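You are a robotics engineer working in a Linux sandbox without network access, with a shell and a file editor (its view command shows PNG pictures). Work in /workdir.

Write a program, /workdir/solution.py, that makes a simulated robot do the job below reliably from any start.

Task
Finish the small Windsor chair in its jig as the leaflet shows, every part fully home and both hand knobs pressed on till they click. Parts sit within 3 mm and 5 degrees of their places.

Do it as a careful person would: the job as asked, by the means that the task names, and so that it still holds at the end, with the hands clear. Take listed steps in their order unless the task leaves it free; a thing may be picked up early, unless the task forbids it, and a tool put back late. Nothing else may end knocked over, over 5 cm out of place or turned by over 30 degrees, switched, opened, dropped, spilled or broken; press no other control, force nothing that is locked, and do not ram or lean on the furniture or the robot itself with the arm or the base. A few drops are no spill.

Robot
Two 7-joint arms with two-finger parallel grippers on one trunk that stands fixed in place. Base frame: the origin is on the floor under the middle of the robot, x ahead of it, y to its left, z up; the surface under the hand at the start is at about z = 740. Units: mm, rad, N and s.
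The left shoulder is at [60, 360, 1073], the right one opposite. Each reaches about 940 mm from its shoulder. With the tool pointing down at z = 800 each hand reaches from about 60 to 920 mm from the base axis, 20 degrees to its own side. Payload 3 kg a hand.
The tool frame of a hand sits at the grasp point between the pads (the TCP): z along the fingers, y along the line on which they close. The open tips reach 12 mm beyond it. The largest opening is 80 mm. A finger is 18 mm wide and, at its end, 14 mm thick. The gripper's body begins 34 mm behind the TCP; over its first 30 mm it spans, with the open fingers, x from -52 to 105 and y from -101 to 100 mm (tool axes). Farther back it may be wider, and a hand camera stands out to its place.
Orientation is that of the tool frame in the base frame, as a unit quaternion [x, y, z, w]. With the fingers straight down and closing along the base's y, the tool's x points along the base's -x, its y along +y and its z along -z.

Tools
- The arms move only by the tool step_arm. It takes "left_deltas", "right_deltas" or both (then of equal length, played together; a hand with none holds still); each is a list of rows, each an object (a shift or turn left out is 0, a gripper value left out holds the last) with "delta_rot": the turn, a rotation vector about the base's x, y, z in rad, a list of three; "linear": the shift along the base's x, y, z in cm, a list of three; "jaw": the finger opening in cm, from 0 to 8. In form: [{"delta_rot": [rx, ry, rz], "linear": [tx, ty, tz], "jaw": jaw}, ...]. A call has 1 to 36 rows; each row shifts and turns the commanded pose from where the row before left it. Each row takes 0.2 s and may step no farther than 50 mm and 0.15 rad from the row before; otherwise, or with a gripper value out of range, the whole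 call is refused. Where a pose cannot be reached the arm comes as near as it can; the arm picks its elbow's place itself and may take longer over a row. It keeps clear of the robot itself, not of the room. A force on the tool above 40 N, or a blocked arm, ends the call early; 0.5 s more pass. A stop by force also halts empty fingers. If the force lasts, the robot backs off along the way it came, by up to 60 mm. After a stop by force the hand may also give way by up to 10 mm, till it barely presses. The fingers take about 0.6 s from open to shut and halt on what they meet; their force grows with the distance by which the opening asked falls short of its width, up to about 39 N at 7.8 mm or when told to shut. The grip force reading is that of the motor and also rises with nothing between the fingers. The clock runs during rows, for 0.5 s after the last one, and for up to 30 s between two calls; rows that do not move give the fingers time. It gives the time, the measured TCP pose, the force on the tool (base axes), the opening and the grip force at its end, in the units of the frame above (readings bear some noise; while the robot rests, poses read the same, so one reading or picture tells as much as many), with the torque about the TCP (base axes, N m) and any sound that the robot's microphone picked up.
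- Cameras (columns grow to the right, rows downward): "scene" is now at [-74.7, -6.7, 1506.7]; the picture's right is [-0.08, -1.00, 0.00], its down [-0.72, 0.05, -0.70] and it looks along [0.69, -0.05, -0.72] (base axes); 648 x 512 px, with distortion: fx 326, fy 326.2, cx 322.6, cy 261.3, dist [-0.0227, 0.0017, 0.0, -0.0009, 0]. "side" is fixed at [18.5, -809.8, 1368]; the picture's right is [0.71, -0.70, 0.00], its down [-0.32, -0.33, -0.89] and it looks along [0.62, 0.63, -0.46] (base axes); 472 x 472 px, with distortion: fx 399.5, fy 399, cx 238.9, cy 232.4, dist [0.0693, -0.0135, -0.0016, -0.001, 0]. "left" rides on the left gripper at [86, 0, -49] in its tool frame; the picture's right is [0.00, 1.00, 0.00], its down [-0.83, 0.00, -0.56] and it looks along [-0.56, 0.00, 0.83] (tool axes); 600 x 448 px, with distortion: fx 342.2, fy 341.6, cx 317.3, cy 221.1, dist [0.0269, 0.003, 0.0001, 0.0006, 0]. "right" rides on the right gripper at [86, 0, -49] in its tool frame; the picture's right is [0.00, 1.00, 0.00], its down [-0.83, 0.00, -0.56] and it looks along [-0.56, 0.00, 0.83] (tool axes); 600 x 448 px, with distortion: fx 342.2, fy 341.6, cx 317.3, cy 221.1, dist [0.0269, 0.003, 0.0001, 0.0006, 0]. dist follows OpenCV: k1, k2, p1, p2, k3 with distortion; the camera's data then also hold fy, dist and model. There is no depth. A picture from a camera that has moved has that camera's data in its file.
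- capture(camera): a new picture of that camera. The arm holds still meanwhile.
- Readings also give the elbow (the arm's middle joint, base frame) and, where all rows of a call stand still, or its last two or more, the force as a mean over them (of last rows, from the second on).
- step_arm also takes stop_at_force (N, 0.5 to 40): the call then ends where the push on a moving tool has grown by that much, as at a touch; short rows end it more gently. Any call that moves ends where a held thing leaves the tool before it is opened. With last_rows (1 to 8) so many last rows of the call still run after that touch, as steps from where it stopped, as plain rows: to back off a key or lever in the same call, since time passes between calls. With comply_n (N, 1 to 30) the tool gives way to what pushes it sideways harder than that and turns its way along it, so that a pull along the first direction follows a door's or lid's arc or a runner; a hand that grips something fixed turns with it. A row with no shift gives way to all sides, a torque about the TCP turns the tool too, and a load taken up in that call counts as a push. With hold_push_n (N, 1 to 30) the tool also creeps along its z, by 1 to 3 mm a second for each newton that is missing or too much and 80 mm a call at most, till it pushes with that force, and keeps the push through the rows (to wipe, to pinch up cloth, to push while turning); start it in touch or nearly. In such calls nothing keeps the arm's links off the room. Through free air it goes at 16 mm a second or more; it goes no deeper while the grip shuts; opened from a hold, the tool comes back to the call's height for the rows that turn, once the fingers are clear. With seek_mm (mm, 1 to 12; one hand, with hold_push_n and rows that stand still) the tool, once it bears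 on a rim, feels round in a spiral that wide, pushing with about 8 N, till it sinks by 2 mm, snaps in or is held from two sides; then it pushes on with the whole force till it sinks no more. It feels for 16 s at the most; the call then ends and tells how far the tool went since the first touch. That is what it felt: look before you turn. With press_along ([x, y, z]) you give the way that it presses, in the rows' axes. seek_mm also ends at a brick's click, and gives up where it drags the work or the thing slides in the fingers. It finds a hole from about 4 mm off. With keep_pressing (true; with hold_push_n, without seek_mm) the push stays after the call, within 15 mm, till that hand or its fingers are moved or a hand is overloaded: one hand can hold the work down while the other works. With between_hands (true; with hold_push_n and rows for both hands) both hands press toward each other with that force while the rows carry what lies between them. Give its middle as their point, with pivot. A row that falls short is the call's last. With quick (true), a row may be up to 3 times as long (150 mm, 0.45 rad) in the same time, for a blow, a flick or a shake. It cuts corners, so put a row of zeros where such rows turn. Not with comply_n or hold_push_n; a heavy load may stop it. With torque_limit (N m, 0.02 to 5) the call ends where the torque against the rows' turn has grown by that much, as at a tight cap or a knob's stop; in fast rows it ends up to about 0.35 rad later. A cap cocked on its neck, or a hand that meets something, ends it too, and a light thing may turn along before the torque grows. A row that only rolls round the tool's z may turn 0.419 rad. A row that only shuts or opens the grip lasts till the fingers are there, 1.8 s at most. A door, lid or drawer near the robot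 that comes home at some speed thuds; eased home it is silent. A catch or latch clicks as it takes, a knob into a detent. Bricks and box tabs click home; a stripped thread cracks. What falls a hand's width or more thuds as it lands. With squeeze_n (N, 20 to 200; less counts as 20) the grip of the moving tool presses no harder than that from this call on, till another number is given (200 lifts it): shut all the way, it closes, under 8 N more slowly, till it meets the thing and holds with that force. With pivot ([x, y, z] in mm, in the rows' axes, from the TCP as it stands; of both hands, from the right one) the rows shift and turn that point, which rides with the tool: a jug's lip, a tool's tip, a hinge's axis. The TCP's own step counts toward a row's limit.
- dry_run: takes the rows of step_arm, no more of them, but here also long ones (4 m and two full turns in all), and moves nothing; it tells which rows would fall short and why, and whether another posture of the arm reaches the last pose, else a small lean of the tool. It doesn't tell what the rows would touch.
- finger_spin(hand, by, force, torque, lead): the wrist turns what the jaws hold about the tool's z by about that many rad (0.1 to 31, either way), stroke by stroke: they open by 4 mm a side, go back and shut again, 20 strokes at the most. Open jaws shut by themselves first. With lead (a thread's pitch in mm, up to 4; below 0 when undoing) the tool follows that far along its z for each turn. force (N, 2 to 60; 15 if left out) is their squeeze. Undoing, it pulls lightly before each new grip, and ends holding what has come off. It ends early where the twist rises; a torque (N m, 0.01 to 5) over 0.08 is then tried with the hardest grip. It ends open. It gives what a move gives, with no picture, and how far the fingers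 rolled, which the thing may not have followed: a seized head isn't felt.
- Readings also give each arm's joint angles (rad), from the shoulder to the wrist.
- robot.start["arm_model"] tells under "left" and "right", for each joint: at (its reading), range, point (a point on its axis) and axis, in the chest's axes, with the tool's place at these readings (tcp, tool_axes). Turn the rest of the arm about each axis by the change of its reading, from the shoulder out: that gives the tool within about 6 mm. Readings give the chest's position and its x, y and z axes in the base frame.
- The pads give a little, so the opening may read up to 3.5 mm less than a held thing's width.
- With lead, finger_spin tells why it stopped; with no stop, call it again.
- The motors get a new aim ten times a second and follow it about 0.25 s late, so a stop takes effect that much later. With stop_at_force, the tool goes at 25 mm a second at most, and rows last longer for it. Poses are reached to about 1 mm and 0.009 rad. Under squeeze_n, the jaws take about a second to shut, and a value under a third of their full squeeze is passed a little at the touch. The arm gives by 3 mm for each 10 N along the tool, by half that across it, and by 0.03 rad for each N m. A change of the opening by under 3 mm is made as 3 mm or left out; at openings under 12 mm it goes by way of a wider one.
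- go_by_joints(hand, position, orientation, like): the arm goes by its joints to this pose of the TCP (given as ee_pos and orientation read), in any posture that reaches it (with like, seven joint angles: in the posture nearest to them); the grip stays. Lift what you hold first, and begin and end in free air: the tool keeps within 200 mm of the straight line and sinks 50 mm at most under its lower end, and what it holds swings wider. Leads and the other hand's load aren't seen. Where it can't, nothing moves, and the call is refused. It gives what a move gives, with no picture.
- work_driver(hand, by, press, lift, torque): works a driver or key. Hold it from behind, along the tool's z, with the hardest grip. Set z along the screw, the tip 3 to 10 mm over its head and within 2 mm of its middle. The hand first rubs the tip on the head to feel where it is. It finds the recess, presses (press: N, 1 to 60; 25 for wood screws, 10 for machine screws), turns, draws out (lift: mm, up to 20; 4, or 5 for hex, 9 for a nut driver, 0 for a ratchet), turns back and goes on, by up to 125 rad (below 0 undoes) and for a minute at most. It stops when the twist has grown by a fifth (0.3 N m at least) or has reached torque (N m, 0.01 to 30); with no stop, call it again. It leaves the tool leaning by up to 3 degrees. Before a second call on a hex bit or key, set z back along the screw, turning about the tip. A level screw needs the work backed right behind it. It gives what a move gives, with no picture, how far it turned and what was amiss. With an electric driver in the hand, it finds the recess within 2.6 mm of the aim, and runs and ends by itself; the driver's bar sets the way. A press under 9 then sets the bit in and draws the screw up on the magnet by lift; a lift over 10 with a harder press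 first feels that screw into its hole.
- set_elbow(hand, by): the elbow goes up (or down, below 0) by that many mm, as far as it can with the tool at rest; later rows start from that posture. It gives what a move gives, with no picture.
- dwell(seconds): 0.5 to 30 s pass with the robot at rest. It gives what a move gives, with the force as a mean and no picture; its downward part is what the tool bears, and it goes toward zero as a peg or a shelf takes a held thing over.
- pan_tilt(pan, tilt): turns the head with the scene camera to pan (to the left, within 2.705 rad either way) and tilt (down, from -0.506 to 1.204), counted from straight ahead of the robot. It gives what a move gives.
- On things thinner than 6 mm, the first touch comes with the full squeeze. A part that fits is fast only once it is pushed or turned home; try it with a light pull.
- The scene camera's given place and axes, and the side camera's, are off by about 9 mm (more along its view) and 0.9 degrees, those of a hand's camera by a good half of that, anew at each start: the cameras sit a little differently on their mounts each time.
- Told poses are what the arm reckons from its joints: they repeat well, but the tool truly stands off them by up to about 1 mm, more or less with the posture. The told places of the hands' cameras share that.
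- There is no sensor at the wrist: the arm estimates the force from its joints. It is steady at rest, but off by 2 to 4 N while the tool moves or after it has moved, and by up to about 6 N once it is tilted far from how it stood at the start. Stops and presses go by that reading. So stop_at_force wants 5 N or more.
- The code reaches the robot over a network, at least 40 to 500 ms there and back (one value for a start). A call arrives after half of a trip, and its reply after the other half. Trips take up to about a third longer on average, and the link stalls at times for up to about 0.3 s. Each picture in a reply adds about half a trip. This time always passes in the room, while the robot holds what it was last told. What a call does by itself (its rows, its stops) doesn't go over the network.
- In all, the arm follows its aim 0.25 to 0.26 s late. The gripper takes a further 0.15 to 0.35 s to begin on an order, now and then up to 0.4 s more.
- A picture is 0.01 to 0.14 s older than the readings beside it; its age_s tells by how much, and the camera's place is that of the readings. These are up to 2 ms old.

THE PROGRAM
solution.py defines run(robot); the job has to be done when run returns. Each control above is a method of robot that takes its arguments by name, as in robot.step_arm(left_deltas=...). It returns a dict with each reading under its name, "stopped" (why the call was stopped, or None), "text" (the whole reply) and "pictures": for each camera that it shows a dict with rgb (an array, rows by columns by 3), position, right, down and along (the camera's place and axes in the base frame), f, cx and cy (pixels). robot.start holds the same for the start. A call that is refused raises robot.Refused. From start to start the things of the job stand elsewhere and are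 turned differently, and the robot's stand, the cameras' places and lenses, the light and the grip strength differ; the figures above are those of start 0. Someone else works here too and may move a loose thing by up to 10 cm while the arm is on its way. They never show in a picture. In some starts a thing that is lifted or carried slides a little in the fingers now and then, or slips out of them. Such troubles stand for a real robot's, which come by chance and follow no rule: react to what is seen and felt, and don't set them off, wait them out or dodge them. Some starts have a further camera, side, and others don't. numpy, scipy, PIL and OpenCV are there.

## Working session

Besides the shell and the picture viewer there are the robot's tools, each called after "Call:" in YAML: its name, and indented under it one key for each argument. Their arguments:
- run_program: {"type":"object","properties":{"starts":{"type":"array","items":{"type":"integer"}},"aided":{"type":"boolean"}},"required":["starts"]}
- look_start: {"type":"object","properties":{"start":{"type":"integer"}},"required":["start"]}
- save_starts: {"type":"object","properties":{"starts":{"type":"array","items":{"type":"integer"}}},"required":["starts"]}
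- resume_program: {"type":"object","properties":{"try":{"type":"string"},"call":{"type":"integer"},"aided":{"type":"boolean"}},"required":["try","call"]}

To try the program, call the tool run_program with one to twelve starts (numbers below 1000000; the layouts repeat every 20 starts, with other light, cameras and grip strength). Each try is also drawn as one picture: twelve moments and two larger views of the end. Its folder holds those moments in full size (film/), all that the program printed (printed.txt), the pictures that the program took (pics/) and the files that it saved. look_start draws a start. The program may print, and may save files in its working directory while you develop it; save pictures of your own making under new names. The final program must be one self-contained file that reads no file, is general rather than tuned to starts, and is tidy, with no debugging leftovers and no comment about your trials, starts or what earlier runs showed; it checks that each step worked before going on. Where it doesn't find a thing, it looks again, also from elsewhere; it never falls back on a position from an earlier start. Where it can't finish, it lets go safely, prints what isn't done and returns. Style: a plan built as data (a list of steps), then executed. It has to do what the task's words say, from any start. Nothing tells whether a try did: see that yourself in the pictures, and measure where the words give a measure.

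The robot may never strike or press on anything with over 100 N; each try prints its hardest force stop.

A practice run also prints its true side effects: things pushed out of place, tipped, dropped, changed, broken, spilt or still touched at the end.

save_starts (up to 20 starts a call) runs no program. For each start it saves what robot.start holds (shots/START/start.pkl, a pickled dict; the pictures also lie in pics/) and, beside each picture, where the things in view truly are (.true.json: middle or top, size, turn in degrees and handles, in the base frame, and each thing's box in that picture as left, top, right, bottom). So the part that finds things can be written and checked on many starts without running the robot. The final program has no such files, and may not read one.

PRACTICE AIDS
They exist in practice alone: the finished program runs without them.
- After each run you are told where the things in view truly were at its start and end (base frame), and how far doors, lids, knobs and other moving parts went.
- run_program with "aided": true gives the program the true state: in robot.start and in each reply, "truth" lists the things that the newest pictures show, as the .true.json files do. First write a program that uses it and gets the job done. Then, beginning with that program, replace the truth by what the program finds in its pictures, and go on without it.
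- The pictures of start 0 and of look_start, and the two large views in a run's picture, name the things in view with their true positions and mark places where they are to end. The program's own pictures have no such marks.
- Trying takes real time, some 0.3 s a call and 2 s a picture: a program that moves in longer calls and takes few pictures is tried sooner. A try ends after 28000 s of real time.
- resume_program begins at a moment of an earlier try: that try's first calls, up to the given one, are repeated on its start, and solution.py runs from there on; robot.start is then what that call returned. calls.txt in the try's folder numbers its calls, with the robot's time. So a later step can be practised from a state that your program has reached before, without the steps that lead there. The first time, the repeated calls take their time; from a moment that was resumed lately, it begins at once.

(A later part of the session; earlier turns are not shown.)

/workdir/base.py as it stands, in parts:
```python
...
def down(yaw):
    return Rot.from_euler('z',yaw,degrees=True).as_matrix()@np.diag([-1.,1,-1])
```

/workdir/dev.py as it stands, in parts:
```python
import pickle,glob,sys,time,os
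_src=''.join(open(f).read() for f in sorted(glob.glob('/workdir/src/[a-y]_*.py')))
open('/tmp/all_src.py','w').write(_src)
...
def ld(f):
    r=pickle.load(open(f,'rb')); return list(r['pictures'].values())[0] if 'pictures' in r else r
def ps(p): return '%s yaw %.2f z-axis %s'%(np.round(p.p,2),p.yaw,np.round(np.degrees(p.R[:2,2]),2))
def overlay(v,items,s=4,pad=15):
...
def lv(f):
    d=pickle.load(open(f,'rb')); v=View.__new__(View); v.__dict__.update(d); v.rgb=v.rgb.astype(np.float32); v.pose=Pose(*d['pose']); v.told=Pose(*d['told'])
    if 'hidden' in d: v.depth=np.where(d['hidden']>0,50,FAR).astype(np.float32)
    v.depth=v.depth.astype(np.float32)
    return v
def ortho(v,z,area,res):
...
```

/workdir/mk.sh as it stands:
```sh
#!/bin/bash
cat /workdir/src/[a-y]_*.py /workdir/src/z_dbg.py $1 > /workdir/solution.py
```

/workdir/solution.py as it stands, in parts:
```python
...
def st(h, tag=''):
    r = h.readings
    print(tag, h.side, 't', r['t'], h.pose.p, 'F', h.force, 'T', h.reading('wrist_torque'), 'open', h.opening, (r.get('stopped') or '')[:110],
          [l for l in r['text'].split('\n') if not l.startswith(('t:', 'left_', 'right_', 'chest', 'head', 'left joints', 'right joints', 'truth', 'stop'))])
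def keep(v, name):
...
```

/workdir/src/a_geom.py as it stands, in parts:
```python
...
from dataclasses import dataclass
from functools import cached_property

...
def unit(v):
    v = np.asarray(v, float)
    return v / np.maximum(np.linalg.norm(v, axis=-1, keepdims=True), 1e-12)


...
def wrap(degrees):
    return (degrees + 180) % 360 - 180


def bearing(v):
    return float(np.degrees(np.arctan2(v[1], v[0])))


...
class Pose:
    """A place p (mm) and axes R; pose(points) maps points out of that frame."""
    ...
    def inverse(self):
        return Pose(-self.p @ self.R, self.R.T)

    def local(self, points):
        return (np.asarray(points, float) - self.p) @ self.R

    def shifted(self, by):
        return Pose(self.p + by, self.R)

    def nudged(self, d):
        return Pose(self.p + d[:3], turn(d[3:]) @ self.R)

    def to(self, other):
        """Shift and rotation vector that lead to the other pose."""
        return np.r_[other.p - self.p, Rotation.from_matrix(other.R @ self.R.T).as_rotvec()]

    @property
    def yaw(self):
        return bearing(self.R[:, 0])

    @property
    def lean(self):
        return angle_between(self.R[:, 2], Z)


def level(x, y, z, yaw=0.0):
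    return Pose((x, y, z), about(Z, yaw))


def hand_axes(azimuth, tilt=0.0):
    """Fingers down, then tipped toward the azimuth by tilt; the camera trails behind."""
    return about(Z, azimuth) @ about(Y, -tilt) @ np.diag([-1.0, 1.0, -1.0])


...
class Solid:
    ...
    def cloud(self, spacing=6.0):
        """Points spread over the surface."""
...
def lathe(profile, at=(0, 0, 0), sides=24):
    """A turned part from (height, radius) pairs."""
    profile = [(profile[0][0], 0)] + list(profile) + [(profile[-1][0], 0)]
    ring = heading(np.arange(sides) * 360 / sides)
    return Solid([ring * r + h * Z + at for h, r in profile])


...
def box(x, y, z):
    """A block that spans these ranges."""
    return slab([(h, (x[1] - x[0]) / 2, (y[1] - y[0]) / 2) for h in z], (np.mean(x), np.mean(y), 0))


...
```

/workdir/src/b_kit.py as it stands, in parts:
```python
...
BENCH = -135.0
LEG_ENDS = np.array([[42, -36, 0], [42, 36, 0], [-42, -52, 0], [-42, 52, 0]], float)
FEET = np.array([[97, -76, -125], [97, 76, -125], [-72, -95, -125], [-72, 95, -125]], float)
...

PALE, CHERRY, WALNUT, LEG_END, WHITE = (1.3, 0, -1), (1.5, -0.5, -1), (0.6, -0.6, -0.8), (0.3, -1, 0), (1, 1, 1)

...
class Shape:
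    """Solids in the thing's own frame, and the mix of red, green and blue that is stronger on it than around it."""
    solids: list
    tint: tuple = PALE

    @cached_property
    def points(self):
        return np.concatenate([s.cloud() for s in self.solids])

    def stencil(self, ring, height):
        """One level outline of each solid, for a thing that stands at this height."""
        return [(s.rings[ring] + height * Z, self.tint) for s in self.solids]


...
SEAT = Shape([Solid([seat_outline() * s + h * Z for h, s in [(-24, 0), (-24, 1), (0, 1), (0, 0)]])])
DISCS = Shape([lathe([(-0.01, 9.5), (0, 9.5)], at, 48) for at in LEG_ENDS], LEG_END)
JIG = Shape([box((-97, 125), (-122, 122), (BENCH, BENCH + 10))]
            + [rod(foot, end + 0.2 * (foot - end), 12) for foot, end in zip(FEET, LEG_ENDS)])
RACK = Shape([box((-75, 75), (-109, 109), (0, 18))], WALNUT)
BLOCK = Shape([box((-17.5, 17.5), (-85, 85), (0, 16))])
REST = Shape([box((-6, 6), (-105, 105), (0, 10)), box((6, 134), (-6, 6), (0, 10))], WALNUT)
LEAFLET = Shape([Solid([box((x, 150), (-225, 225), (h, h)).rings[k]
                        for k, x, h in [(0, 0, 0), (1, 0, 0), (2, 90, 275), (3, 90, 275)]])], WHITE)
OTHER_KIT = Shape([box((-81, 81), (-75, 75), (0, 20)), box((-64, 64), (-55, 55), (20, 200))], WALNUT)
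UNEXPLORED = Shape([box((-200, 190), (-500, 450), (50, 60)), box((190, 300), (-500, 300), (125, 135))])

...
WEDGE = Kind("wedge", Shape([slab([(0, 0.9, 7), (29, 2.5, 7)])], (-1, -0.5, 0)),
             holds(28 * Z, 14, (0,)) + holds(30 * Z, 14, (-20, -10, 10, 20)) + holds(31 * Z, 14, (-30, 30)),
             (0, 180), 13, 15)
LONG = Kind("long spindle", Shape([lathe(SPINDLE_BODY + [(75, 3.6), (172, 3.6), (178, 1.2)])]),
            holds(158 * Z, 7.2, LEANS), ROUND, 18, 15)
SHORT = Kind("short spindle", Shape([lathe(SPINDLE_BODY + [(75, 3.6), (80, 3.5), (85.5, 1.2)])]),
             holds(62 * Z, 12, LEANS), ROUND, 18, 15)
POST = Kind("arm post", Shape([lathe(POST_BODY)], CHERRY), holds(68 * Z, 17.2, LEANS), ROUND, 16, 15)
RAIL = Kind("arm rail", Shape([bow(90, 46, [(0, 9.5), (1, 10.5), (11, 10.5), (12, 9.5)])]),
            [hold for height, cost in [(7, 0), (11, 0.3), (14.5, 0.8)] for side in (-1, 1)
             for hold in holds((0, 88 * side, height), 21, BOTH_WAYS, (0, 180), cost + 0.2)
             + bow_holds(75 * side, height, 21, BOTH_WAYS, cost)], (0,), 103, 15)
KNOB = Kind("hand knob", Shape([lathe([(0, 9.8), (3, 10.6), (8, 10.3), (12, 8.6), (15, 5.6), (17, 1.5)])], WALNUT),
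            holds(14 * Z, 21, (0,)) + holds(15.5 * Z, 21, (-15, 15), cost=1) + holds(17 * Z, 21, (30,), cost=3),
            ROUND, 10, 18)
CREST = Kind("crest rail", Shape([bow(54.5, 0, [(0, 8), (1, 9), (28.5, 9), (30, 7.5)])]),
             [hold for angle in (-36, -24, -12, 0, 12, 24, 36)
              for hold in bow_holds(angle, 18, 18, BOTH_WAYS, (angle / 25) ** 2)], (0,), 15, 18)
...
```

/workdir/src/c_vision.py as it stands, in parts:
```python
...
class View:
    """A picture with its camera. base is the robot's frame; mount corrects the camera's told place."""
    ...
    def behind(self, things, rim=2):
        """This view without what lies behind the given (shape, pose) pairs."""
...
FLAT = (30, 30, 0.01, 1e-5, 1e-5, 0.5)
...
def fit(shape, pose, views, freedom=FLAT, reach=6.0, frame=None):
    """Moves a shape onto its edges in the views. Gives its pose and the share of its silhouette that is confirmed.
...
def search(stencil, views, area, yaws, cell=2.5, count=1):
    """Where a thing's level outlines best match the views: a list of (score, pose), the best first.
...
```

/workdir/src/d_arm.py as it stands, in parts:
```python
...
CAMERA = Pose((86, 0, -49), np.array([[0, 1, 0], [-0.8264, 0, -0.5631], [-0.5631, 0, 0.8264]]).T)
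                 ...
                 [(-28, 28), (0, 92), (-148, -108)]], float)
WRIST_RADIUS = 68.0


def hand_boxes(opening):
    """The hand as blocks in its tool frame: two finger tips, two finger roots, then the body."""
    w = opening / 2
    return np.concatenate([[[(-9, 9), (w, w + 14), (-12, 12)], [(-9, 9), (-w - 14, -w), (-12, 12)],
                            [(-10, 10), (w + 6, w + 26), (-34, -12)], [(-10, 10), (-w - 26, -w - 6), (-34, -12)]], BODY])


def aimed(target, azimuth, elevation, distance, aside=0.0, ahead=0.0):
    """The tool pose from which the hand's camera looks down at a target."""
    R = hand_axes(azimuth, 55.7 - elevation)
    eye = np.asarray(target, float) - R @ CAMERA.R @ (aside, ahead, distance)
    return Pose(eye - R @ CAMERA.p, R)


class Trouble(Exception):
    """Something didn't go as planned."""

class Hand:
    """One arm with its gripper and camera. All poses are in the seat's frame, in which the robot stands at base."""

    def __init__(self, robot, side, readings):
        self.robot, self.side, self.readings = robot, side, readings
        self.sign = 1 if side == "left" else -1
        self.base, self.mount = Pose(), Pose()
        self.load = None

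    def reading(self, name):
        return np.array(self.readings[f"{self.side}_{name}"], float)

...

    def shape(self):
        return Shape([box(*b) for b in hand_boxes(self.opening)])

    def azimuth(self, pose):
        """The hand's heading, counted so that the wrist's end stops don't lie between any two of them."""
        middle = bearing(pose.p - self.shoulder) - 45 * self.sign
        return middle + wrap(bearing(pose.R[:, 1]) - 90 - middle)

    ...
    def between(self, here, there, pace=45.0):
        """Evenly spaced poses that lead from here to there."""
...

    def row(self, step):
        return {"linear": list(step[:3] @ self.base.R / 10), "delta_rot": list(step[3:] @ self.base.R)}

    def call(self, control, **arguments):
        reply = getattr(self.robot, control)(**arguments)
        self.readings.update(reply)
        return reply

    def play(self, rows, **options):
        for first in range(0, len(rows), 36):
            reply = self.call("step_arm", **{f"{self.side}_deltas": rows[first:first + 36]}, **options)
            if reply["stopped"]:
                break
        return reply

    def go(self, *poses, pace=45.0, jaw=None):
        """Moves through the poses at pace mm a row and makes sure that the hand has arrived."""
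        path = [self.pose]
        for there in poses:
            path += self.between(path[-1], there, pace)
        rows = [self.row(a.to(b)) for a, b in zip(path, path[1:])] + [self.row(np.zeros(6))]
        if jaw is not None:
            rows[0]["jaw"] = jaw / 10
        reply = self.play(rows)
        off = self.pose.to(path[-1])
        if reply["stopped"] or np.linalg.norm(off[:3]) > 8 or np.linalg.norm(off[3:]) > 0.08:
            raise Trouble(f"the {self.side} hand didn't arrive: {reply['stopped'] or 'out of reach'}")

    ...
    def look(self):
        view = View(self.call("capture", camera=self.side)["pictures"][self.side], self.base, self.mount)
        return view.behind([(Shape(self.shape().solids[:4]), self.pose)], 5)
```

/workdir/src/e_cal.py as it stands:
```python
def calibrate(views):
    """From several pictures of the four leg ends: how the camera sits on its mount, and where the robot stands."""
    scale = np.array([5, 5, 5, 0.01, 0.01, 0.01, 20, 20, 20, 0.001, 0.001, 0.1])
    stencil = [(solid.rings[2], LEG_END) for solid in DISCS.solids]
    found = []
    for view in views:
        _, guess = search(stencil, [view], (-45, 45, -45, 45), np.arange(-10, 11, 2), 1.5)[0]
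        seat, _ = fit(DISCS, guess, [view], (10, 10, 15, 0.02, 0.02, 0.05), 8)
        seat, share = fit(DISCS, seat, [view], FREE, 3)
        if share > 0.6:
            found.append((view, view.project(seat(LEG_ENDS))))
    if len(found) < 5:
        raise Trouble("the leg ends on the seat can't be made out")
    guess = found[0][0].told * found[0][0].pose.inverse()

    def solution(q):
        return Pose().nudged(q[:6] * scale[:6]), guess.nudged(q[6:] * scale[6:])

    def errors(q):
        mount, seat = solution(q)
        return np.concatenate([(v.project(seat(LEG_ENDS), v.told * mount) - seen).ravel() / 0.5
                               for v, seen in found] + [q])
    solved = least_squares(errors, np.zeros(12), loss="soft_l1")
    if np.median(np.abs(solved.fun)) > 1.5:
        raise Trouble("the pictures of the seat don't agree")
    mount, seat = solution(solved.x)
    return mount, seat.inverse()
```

```bash
cd /workdir && python - <<'E'
b=open('src/b_kit.py').read()
b=b.replace("(0.6, -0.6, -0.8), (0.3","(1, -0.7, -0.6), (0.3")
b=b.replace('''    tint: tuple = PALE

    @cached_property
    def points(self):
        return np.concatenate([s.cloud() for s in self.solids])
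''','''    tint: tuple = PALE
    spacing: float = 6.0

    @cached_property
    def points(self):
        return np.concatenate([s.cloud(self.spacing) for s in self.solids])
''')
b=b.replace("(3, 90, 275)]])], WHITE)","(3, 90, 275)]])], WHITE, 16)").replace("(20, 200))], WALNUT)","(20, 200))], WALNUT, 12)").replace("(125, 135))])","(125, 135))], spacing=20)")
b=b.replace("for foot, end in zip(FEET, LEG_ENDS)])","for foot, end in zip(FEET, LEG_ENDS)], spacing=10)").replace("(0, 18))], WALNUT)","(0, 18))], WALNUT, 9)")
open('src/b_kit.py','w').write(b)
d=open('src/d_arm.py').read()
d=d.replace('''    def shape(self):
        return Shape([box(*b) for b in hand_boxes(self.opening)])
''','''    @property
    def shape(self):
        return hand_shape(round(self.opening))
''').replace("self.shape().solids","self.shape.solids")
d=d.replace('''def aimed(''','''@cache
def hand_shape(opening):
    return Shape([box(*b) for b in hand_boxes(opening)], spacing=14)


def aimed(''')
d=d.replace('''    def row(self, step):''','''    def through(self, poses, pace=45.0):
        path = [self.pose]
        for there in poses:
            if np.linalg.norm(path[-1].to(there) * (1, 1, 1, 200, 200, 200)) > 0.05:
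                path += self.between(path[-1], there, pace)
        return path

    def row(self, step):''')
d=d.replace('''        path = [self.pose]
        for there in poses:
            path += self.between(path[-1], there, pace)
        rows''','''        path = self.through(poses, pace)
        rows''')
d=d.replace('''        self.readings.update(reply)
''','''        self.readings.update(reply)
        counted(self, control, reply)  #D
''')
d=d.replace('''            if reply["stopped"]:
                break
        return reply
''','''            if self.load and self.opening < 0.5 * self.load.width:
                raise Lost(f"the {self.load.thing.kind.name} slipped out of the fingers")
            if reply["stopped"]:
                break
        return reply
''')
d=d.replace('''class Hand:''','''class Lost(Trouble):
    """A part isn't where it was thought to be."""


@dataclass
class Load:
    """What a hand holds: the thing, its pose in the tool's frame and its width between the fingers."""
    thing: object
    pose: Pose
    width: float


class Hand:''')
open('src/d_arm.py','w').write(d)
a=open('src/a_geom.py').read()
a=a.replace("import cached_property","import cache, cached_property")
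open('src/a_geom.py','w').write(a)
e=open('src/e_cal.py').read()
e=e.replace("stencil = [(solid.rings[2], LEG_END) for solid in DISCS.solids]\n    found","found").replace("search(stencil,","search(DISCS.stencil(2, 0),").replace("[5, 5, 5, 0.01","[5, 5, 10, 0.01")
open('src/e_cal.py','w').write(e)
E
cat > src/f_plan.py <<'E'


# ---------------------------------------------------------------- planning

ROOMY = 25.0


@dataclass(eq=False)
class Thing:
    """Something on the bench. Parts have a kind, and a holder while they stand in the rack or the block."""
    shape: Shape
    pose: Pose
    kind: Kind = None
    holder: object = None
    home: bool = False


@dataclass
class Grasp:
    """How a hand takes a thing and sets it in: the thing's pose at both ends, as turned for this hold."""
    hand: Hand
    thing: Thing
    hold: Hold
    start: Pose
    goal: Pose


def cheapest(options, extra):
    """Of (cost, item) pairs, the one that is best once extra(item, budget) is added; the item is None if all are barred."""
    best = (np.inf, None)
    for cost, item in sorted(options, key=lambda option: option[0]):
        if cost >= best[0]:
            break
        total = cost + extra(item, best[0] - cost)
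        if total < best[0]:
            best = (total, item)
    return best


def effort(hand, poses):
    strain = max(hand.strain(pose) for pose in poses)
    return 3 * strain ** 2 if strain < 1 else np.inf


def crowding(gap):
    return (max(0, 20 - gap) / 8) ** 2 if gap > 5 else np.inf


class Room:
    """The space round a hand, given by points on all that it must keep clear of."""

    def __init__(self, hand, things):
        self.hand = hand
        self.points = np.concatenate([pose(shape.points) for shape, pose in things])
        self.tree = cKDTree(self.points)

    def gap(self, pose, opening):
        """How far the hand stays from everything; the fingers need less room, so their gap counts more."""
        boxes = hand_boxes(opening)
        middles, halves = boxes.mean(2), np.diff(boxes)[..., 0] / 2
        lowest = pose(middles)[:, 2] - halves @ np.abs(pose.R[2])
        q = pose.local(self.points[self.points[:, 2] > lowest.min() - 2 * ROOMY]).astype(np.float32)
        q = q[(np.abs(q - (28, 0, -140)) < (81 + ROOMY, 104 + ROOMY, 155 + ROOMY)).all(1)]
        outside = np.maximum(np.abs(q[:, None] - middles) - halves, 0)
        gaps = np.minimum(np.sqrt((outside ** 2).sum(2).min(0, initial=1e4)), lowest - BENCH + 4)
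        wrist = self.tree.query(self.hand.wrist(pose)[0], distance_upper_bound=2 * WRIST_RADIUS)[0] - WRIST_RADIUS
        return min(2.5 * gaps[:4].min(), gaps[4:].min(), wrist)

    def loaded_gap(self, pose, opening):
        gap, load = self.gap(pose, opening), self.hand.load
        if load:
            points = (pose * load.pose)(load.thing.shape.points[::3])
            gap = min(gap, self.tree.query(points, distance_upper_bound=2 * ROOMY)[0].min(), points[:, 2].min() - BENCH)
        return gap

    def blocked(self, eye, targets):
        """The share of the lines of sight that pass close by something."""
        lines = [target + unit(eye - target) * np.arange(25, np.linalg.norm(eye - target), 5)[:, None] for target in targets]
        return np.mean([self.tree.query(line, distance_upper_bound=9)[0].min() < 9 for line in lines])

    def route(self, goal, opening):
        """A short way to the goal that keeps its distance: up, across (perhaps round the front) and down."""
        hand, here = self.hand, self.hand.pose
        ends = [(end.p, 0.8 * self.loaded_gap(end, opening) - 1) for end in (here, goal)]
        strain = max(1.0, hand.strain(here) + 0.1)

        def fault(way, budget):
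            worst = 0
            for pose in hand.through(way, 20)[1:]:
                wanted = min([ROOMY] + [gap + 0.25 * np.linalg.norm((pose.p - end)[:2]) for end, gap in ends])
                gap = self.loaded_gap(pose, opening)
                worst = max(worst, 150 * (wanted - gap), 2000 * (hand.strain(pose) - strain))
                if worst > budget or gap < 0.5 * wanted:
                    return np.inf
            return worst

        options = []
        for height in np.arange(min(here.p[2], goal.p[2]), 430, 30):
            first, last = (end.shifted(max(0, height - end.p[2]) * Z) for end in (here, goal))
            across = hand.between(first, last)
            for detour in (0 * X, -80 * X, 80 * hand.sign * Y - 80 * X, 160 * hand.sign * Y - 80 * X):
                way = [first, across[(len(across) - 1) // 2].shifted(detour), last, goal]
                options.append((np.linalg.norm(np.diff([here.p] + [w.p for w in way], axis=0), axis=1).sum(), way))
        return cheapest(options, fault)[1]

    def vantage(self, targets, azimuth, elevation, distance, aside=0.0, firm=1.0):
        """A pose from which the hand sees the targets, as near to the wish as can be; firm weighs the azimuth."""
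        targets = np.reshape(targets, (-1, 3))
        options = [((firm * a / 35) ** 2 + ((e - elevation) / 15) ** 2 + 6 * (d - 1), (azimuth + a, e, d * distance))
                   for a in range(-170, 180, 10) for e in elevation + np.arange(-50, 51, 10) if 12 < e < 92
                   for d in (1, 1.15, 1.3, 1.6, 2)]

        def trouble(option, budget):
            pose = aimed(targets.mean(0), *option, aside)
            cost = effort(self.hand, [pose])
            if cost > budget or self.gap(pose, 80) < ROOMY:
                return np.inf
            return cost + 5 * self.blocked(pose(CAMERA.p), targets)

        option = cheapest(options, trouble)[1]
        if option is None:
            raise Trouble(f"the {self.hand.side} hand finds no place to look from")
        return aimed(targets.mean(0), *option, aside)


def rise(kind, pose, hold):
    """How far a hand must go up from its hold till the fingers are well over the part."""
    return max(40, pose(kind.shape.points)[:, 2].max() - (pose * hold.tool).p[2] + 35)


def plan_grasp(things, rooms, home):
    """The best way to take one of the things to its home, with any hand that has a room."""
    kind = things[0].kind

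    def best_end(room, pose, hold, stroke, spins):
        heights = np.arange(0, stroke + rise(kind, pose, hold) + 1, 20)

        def crowded(spun, budget):
            worst = 0
            for height in heights:
                worst = max(worst, crowding(room.gap((spun * hold.tool).shifted(height * Z), hold.width + 12)))
                if worst > budget:
                    return np.inf
            return worst

        options = []
        for spun in (pose * level(0, 0, 0, spin) for spin in spins):
            tool = spun * hold.tool
            if abs(tool.R[2, 1]) < 0.15 and tool.R[2, 2] < -0.4:
                twist = wrap(room.hand.azimuth(tool) - bearing(tool.p - room.hand.shoulder))
                options.append((effort(room.hand, [tool, tool.shifted(heights[-1] * Z)]) + (twist / 120) ** 2, spun))
        return cheapest(options, crowded)

    ends, found = {}, {}

    def both_ends(option, budget):
        hand, thing, hold = option
        if (hand, hold) not in ends:
            ends[hand, hold] = best_end(rooms[hand, thing], home, hold, kind.stroke, kind.spins)
        placing, goal = ends[hand, hold]
        if placing >= budget:
            return np.inf
        taking, start = best_end(rooms[hand, thing], thing.pose, hold, 0, kind.spins)
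        found[option] = Grasp(hand, thing, hold, start, goal)
        return placing + taking

    options = [(hold.cost + np.linalg.norm(thing.pose.p - home.p) / 1000 + 0.5 * (hand.sign * thing.pose.p[1] < 0),
                (hand, thing, hold)) for hand, thing in rooms if thing in things for hold in kind.holds]
    cost, option = cheapest(options, both_ends)
    if option is None:
        raise Trouble(f"no hand can take the {kind.name} to its place")
    found[option].cost = cost  #D
    return found[option]
E
cat > src/g_shop.py <<'E'


# ---------------------------------------------------------------- the workshop

BENCH_HEIGHT = 740.0
BENCH_AREA = (-260, 300, -640, 480)
ALL_ROUND, HALF_ROUND = range(0, 360, 3), range(-90, 90, 3)
PROPPED = (30, 30, 8, 0.06, 0.06, 0.3)

# Views as (azimuth from the shoulder's bearing, elevation, distance, aside), mirrored for the right hand.
SEAT_VIEWS = [(40, 56, 230, 0), (40, 56, 260, 100), (40, 56, 260, -100), (60, 45, 220, 0), (10, 30, 230, 0),
              (10, 85, 210, 0), (-30, 70, 200, 0), (-40, 35, 230, 0), (-85, 55, 220, 0)]
# Views as (x, y, azimuth, elevation, distance), likewise; each further list is for what the one before didn't show.
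BENCH_VIEWS = [[(-110, 60, -20, 75, 400), (40, 260, 0, 75, 460), (0, 260, -70, 65, 440), (-60, 400, 0, 75, 440)],
               [(120, 120, -80, 70, 420), (-150, 250, 20, 80, 380), (-60, 100, -40, 45, 480), (100, 380, -20, 60, 440)]]


class Workshop:
    """Both hands and all that is known of the bench."""

    def __init__(self, robot):
        self.robot = robot
        readings = dict(robot.start)
        self.hands = [Hand(robot, side, readings) for side in ("left", "right")]
        self.things = [Thing(SEAT, Pose()), Thing(JIG, Pose())]

    def other(self, hand):
        return self.hands[hand is self.hands[0]]

    def loose(self, kind):
        return [thing for thing in self.things if thing.kind is kind and not thing.home]

    def standing(self, *without):
        held = [hand.load.thing for hand in self.hands if hand.load]
        return [(t.shape, t.pose) for t in self.things if t not in without and t not in held]

    def room(self, hand, *without, also=()):
        other = self.other(hand)
        wrist = (WRIST, Pose(other.wrist(other.pose)[0]))
        return Room(hand, self.standing(*without) + [(other.shape, other.pose), wrist] + list(also))

    def travel(self, hand, goal, jaw=None):
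        """Takes a hand to the goal on a clear way, sending the other one aside if there is none."""
        opening = max(hand.opening, jaw or 0)
        way = self.room(hand).route(goal, opening)
        if way is None and not self.other(hand).load:
            self.park(self.other(hand))
            way = self.room(hand).route(goal, opening)
        if way is None:
            raise Trouble(f"there is no clear way for the {hand.side} hand")
        hand.go(*way, pace=35 if hand.load else 45, jaw=jaw)

    def park(self, hand):
        goal = hand.base * Pose((450, 450 * hand.sign, 1150), hand_axes(0))
        hand.go(*(self.room(hand).route(goal, hand.opening) or [hand.pose.shifted(80 * Z), goal]))

    def look(self, hand):
        """A picture from where the hand is, without what the other hand hides."""
        other = self.other(hand)
        return keep(hand.look().behind([(other.shape, other.pose)], 4), hand)  #R return hand.look().behind([(other.shape, other.pose)], 4)

    def look_at(self, hand, targets, azimuth, elevation, distance, aside=0.0, without=()):
        self.travel(hand, self.room(hand, *without).vantage(targets, azimuth, elevation, distance, aside), jaw=80)
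        return self.look(hand)

    def bare(self, views, *without):
        """The views without what the known things hide, but for the given ones."""
        return [view.behind([t for t in self.standing(*without) if t[0] is not UNEXPLORED]) for view in views]

    # ------------------------------------------------------------ finding things

    def find_seat(self):
        """Places the seat roughly from the head's camera, then finely from each hand's."""
        for hand in self.hands:
            hand.go(Pose((450, 450 * hand.sign, 1150), hand_axes(0)))
        height = BENCH_HEIGHT - BENCH
        for pan in (None, 0.0, 0.35, -0.35):
            if pan is not None:
                self.hands[0].call("pan_tilt", pan=pan, tilt=0.75)
            view = View(self.hands[0].call("capture", camera="scene")["pictures"]["scene"])
            score, seat = search(SEAT.stencil(2, height) + DISCS.stencil(2, height), [view],
                                 (300, 850, -400, 400), range(-30, 31, 3))[0]
            note("seat", score, ps(seat))  #D
            if score > 0.45:
                break
        else:
            raise Trouble("the seat isn't to be seen")
        for hand in self.hands:
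            hand.base = seat.shifted(height * Z).inverse()
        self.things.append(Thing(UNEXPLORED, Pose()))

    def calibrate(self, hand):
        ahead = bearing(-hand.shoulder)
        views = [self.look_at(hand, (0, 0, 0), ahead + azimuth * hand.sign, *rest) for azimuth, *rest in SEAT_VIEWS]
        hand.mount, hand.base = calibrate(views)
        note("calibrated", ps(hand.base.inverse()), hand.mount.to(Pose()))  #D

    def seek(self, shape, views, ring, yaws, height=0.0, freedom=FLAT, area=BENCH_AREA):
        """Places where a shape may lie on the bench: (confirmed share, pose), the likeliest first."""
        found = []
        for score, guess in search(shape.stencil(ring, BENCH + height), views, area, yaws, count=4):
            pose, share = fit(shape, guess.shifted((BENCH + height) * Z), views, freedom)
            found.append((0.5 * (share + score), pose))
        note("seek", [(round(s, 2), np.round(p.p).tolist(), round(p.yaw)) for s, p in found])  #D
        return sorted(found, key=lambda f: -f[0])

    def stock(self, shape, contents, places, views):
        """Adds a holder with its parts at the one of the places where most of the parts are seen."""
        def filled(pose):
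            return np.mean([fit(kind.shape, pose * spot, [view], FLAT, 3)[1] for kind, spot in contents[::2] for view in views])

        _, pose = max(((share + 3 * filled(p), p) for share, pose in places for p in (pose, pose * level(0, 0, 0, 180))),
                      key=lambda f: f[0])
        holder = Thing(shape, pose)
        self.things += [holder] + [Thing(kind.shape, pose * spot, kind, holder) for kind, spot in contents]

    def survey(self):
        """Looks over the bench from both hands, and notes the parts and all else that stands there."""
        self.find_seat()
        self.views = []
        for hand in self.hands:
            self.calibrate(hand)
            self.views += [self.look_at(hand, (x, y * hand.sign, BENCH), azimuth * hand.sign, *rest, without=self.things[:2])
                           for x, y, azimuth, *rest in BENCH_VIEWS[0]]
            self.park(hand)
E
python - <<'E'
d=open('/workdir/src/d_arm.py').read()
d=d.replace("WRIST_RADIUS = 68.0\n","WRIST_RADIUS = 68.0\nWRIST = Shape([lathe([(-WRIST_RADIUS, WRIST_RADIUS), (WRIST_RADIUS, WRIST_RADIUS)], sides=12)], spacing=20)\n")
open('/workdir/src/d_arm.py','w').write(d)
s=open('/workdir/src/g_shop.py').read()
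s=s.replace('''        self.travel(hand, self.room(hand, *without).vantage(targets, azimuth, elevation, distance, aside), jaw=80)
''','''        sight = Room(hand, [t for t in self.standing(*without) if t[0] is not UNEXPLORED] + [(DISCS, Pose(BENCH * Z))])
        self.travel(hand, self.room(hand).vantage(targets, azimuth, elevation, distance, aside, sight=sight), jaw=80)
''')
open('/workdir/src/g_shop.py','w').write(s)
s=open('/workdir/src/f_plan.py').read()
s=s.replace("aside=0.0, firm=1.0):","aside=0.0, firm=1.0, sight=None):").replace("5 * self.blocked(","5 * (sight or self).blocked(")
open('/workdir/src/f_plan.py','w').write(s)
E
cat > src/z_dbg.py <<'E'


import pickle, time, os
np.set_printoptions(suppress=True, linewidth=200, precision=2)
DBG = dict(calls=0, t=0.0, pics=0, log=None, quiet=False)
def ps(p): return '%s yaw %.1f lean %s' % (np.round(p.p, 1), p.yaw, np.round(np.degrees(p.R[:2, 2]), 1))
def note(*a):
    line = '[%d %.0fs cpu%.0f] ' % (DBG['calls'], DBG['t'], time.process_time()) + ' '.join(('%.2f' % x) if isinstance(x, float) else str(x) for x in a)
    if DBG['log'] == 'print': print(line); return
    with open('log.txt', 'a') as f: f.write(line.replace('np.float64', '') + '\n')
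def counted(h, control, r):
    DBG['calls'] += 1; DBG['t'] = r.get('t', DBG['t'])
    if control == 'capture': return
    extra = [l for l in r['text'].split('\n') if l.strip() and not l.startswith(('t:', 'left_', 'right_', 'chest', 'head', 'left joints', 'right joints', 'truth'))]
    if extra or r.get('stopped'): note('  !', h.side, control, h.pose.p, 'F', h.force, 'open', h.opening, str(extra)[:330])
def st(h, tag=''): note(tag, h.side, h.pose.p, 'F', h.force, 'T', h.reading('wrist_torque'), 'open', h.opening)
def pk(p): return (p.p, p.R)
def keep(v, h, tag=''):
    d = dict(v.__dict__, rgb=cv2.imencode('.png', v.rgb.astype(np.uint8))[1], pose=pk(v.pose), told=pk(v.told), depth=cv2.imencode('.png', np.minimum(v.depth, 65000).astype(np.uint16))[1], hand=pk(h.pose), opening=h.opening, side=h.side)
    v.tag = 'p%03d' % DBG['calls']
    pickle.dump(d, open(v.tag + '.pkl', 'wb')); return v
def truth(h, name):
    return [(np.round(h.base(t['centre']), 1).tolist(), t['yaw'], t['tilt']) for t in h.readings.get('truth', []) if name in t['name']]
SHAPES = dict(SEAT=SEAT, JIG=JIG, RACK=RACK, BLOCK=BLOCK, REST=REST, LEAFLET=LEAFLET, OTHER_KIT=OTHER_KIT, UNEXPLORED=UNEXPLORED)
KINDS = dict(WEDGE=WEDGE, LONG=LONG, SHORT=SHORT, POST=POST, RAIL=RAIL, KNOB=KNOB, CREST=CREST)
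SHAPES.update({k: v.shape for k, v in KINDS.items()})
def sname(t): return [k for k, v in SHAPES.items() if v is t.shape][0]
def save_state(shop, tag=None):
    s = dict(calls=DBG['calls'], tag=tag, readings={k: v for k, v in shop.hands[0].readings.items() if k not in ('pictures', 'arm_model')}, hands=[(pk(h.base), pk(h.mount)) for h in shop.hands],
             things=[(sname(t), pk(t.pose), shop.things.index(t.holder) if t.holder in shop.things else None, t.home) for t in shop.things])
    pickle.dump(s, open('state%03d.pkl' % DBG['calls'], 'wb')); note('STATE', tag)
def load_state(shop, f):
    s = pickle.load(open(f, 'rb')); DBG['calls'] = s['calls']
    rd = shop.hands[0].readings
    for k, v in s['readings'].items(): rd.setdefault(k, v)
    for h, (b, m) in zip(shop.hands, s['hands']): h.base, h.mount = Pose(*b), Pose(*m)
    shop.things = [Thing(SHAPES[n], Pose(*p), KINDS.get(n), None, home) for n, p, _, home in s['things']]
    for t, (_, _, k, _) in zip(shop.things, s['things']): t.holder = None if k is None else shop.things[k]
    return s
E
python - <<'E'
v=open('/workdir/dev.py').read()
v=v.replace("[a-y]_*.py","[a-z]_*.py").replace("def ps(p)","DBG['log']='print'\ndef ps_(p)")
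v=v.replace("v.rgb=v.rgb.astype(np.float32); v.pose","v.rgb=(cv2.imdecode(v.rgb,-1) if v.rgb.ndim<3 else v.rgb).astype(np.float32); v.pose")
v=v.replace("    v.depth=v.depth.astype(np.float32)\n","    else: v.depth=cv2.imdecode(v.depth,-1).astype(np.float32); v.hand=Pose(*v.hand)\n")
v+='''
class FakeRobot:
    start={}
def shop_at(f):
    sh=Workshop(FakeRobot()); load_state(sh,f); return sh
def rgb(v): return v.rgb.astype(np.uint8)[::-1,::-1,::-1]
'''
open('/workdir/dev.py','w').write(v)
E
cat > x5.py <<'E'
def run(robot):
    shop=Workshop(robot)
    try:
        shop.survey()
        note('views',[v.tag for v in shop.views]); save_state(shop,[v.tag for v in shop.views])
    except Trouble as e: print('TROUBLE',e); note('TROUBLE',e)
E
./mk.sh x5.py && python -c "import solution"
```

```text
(no output)
```

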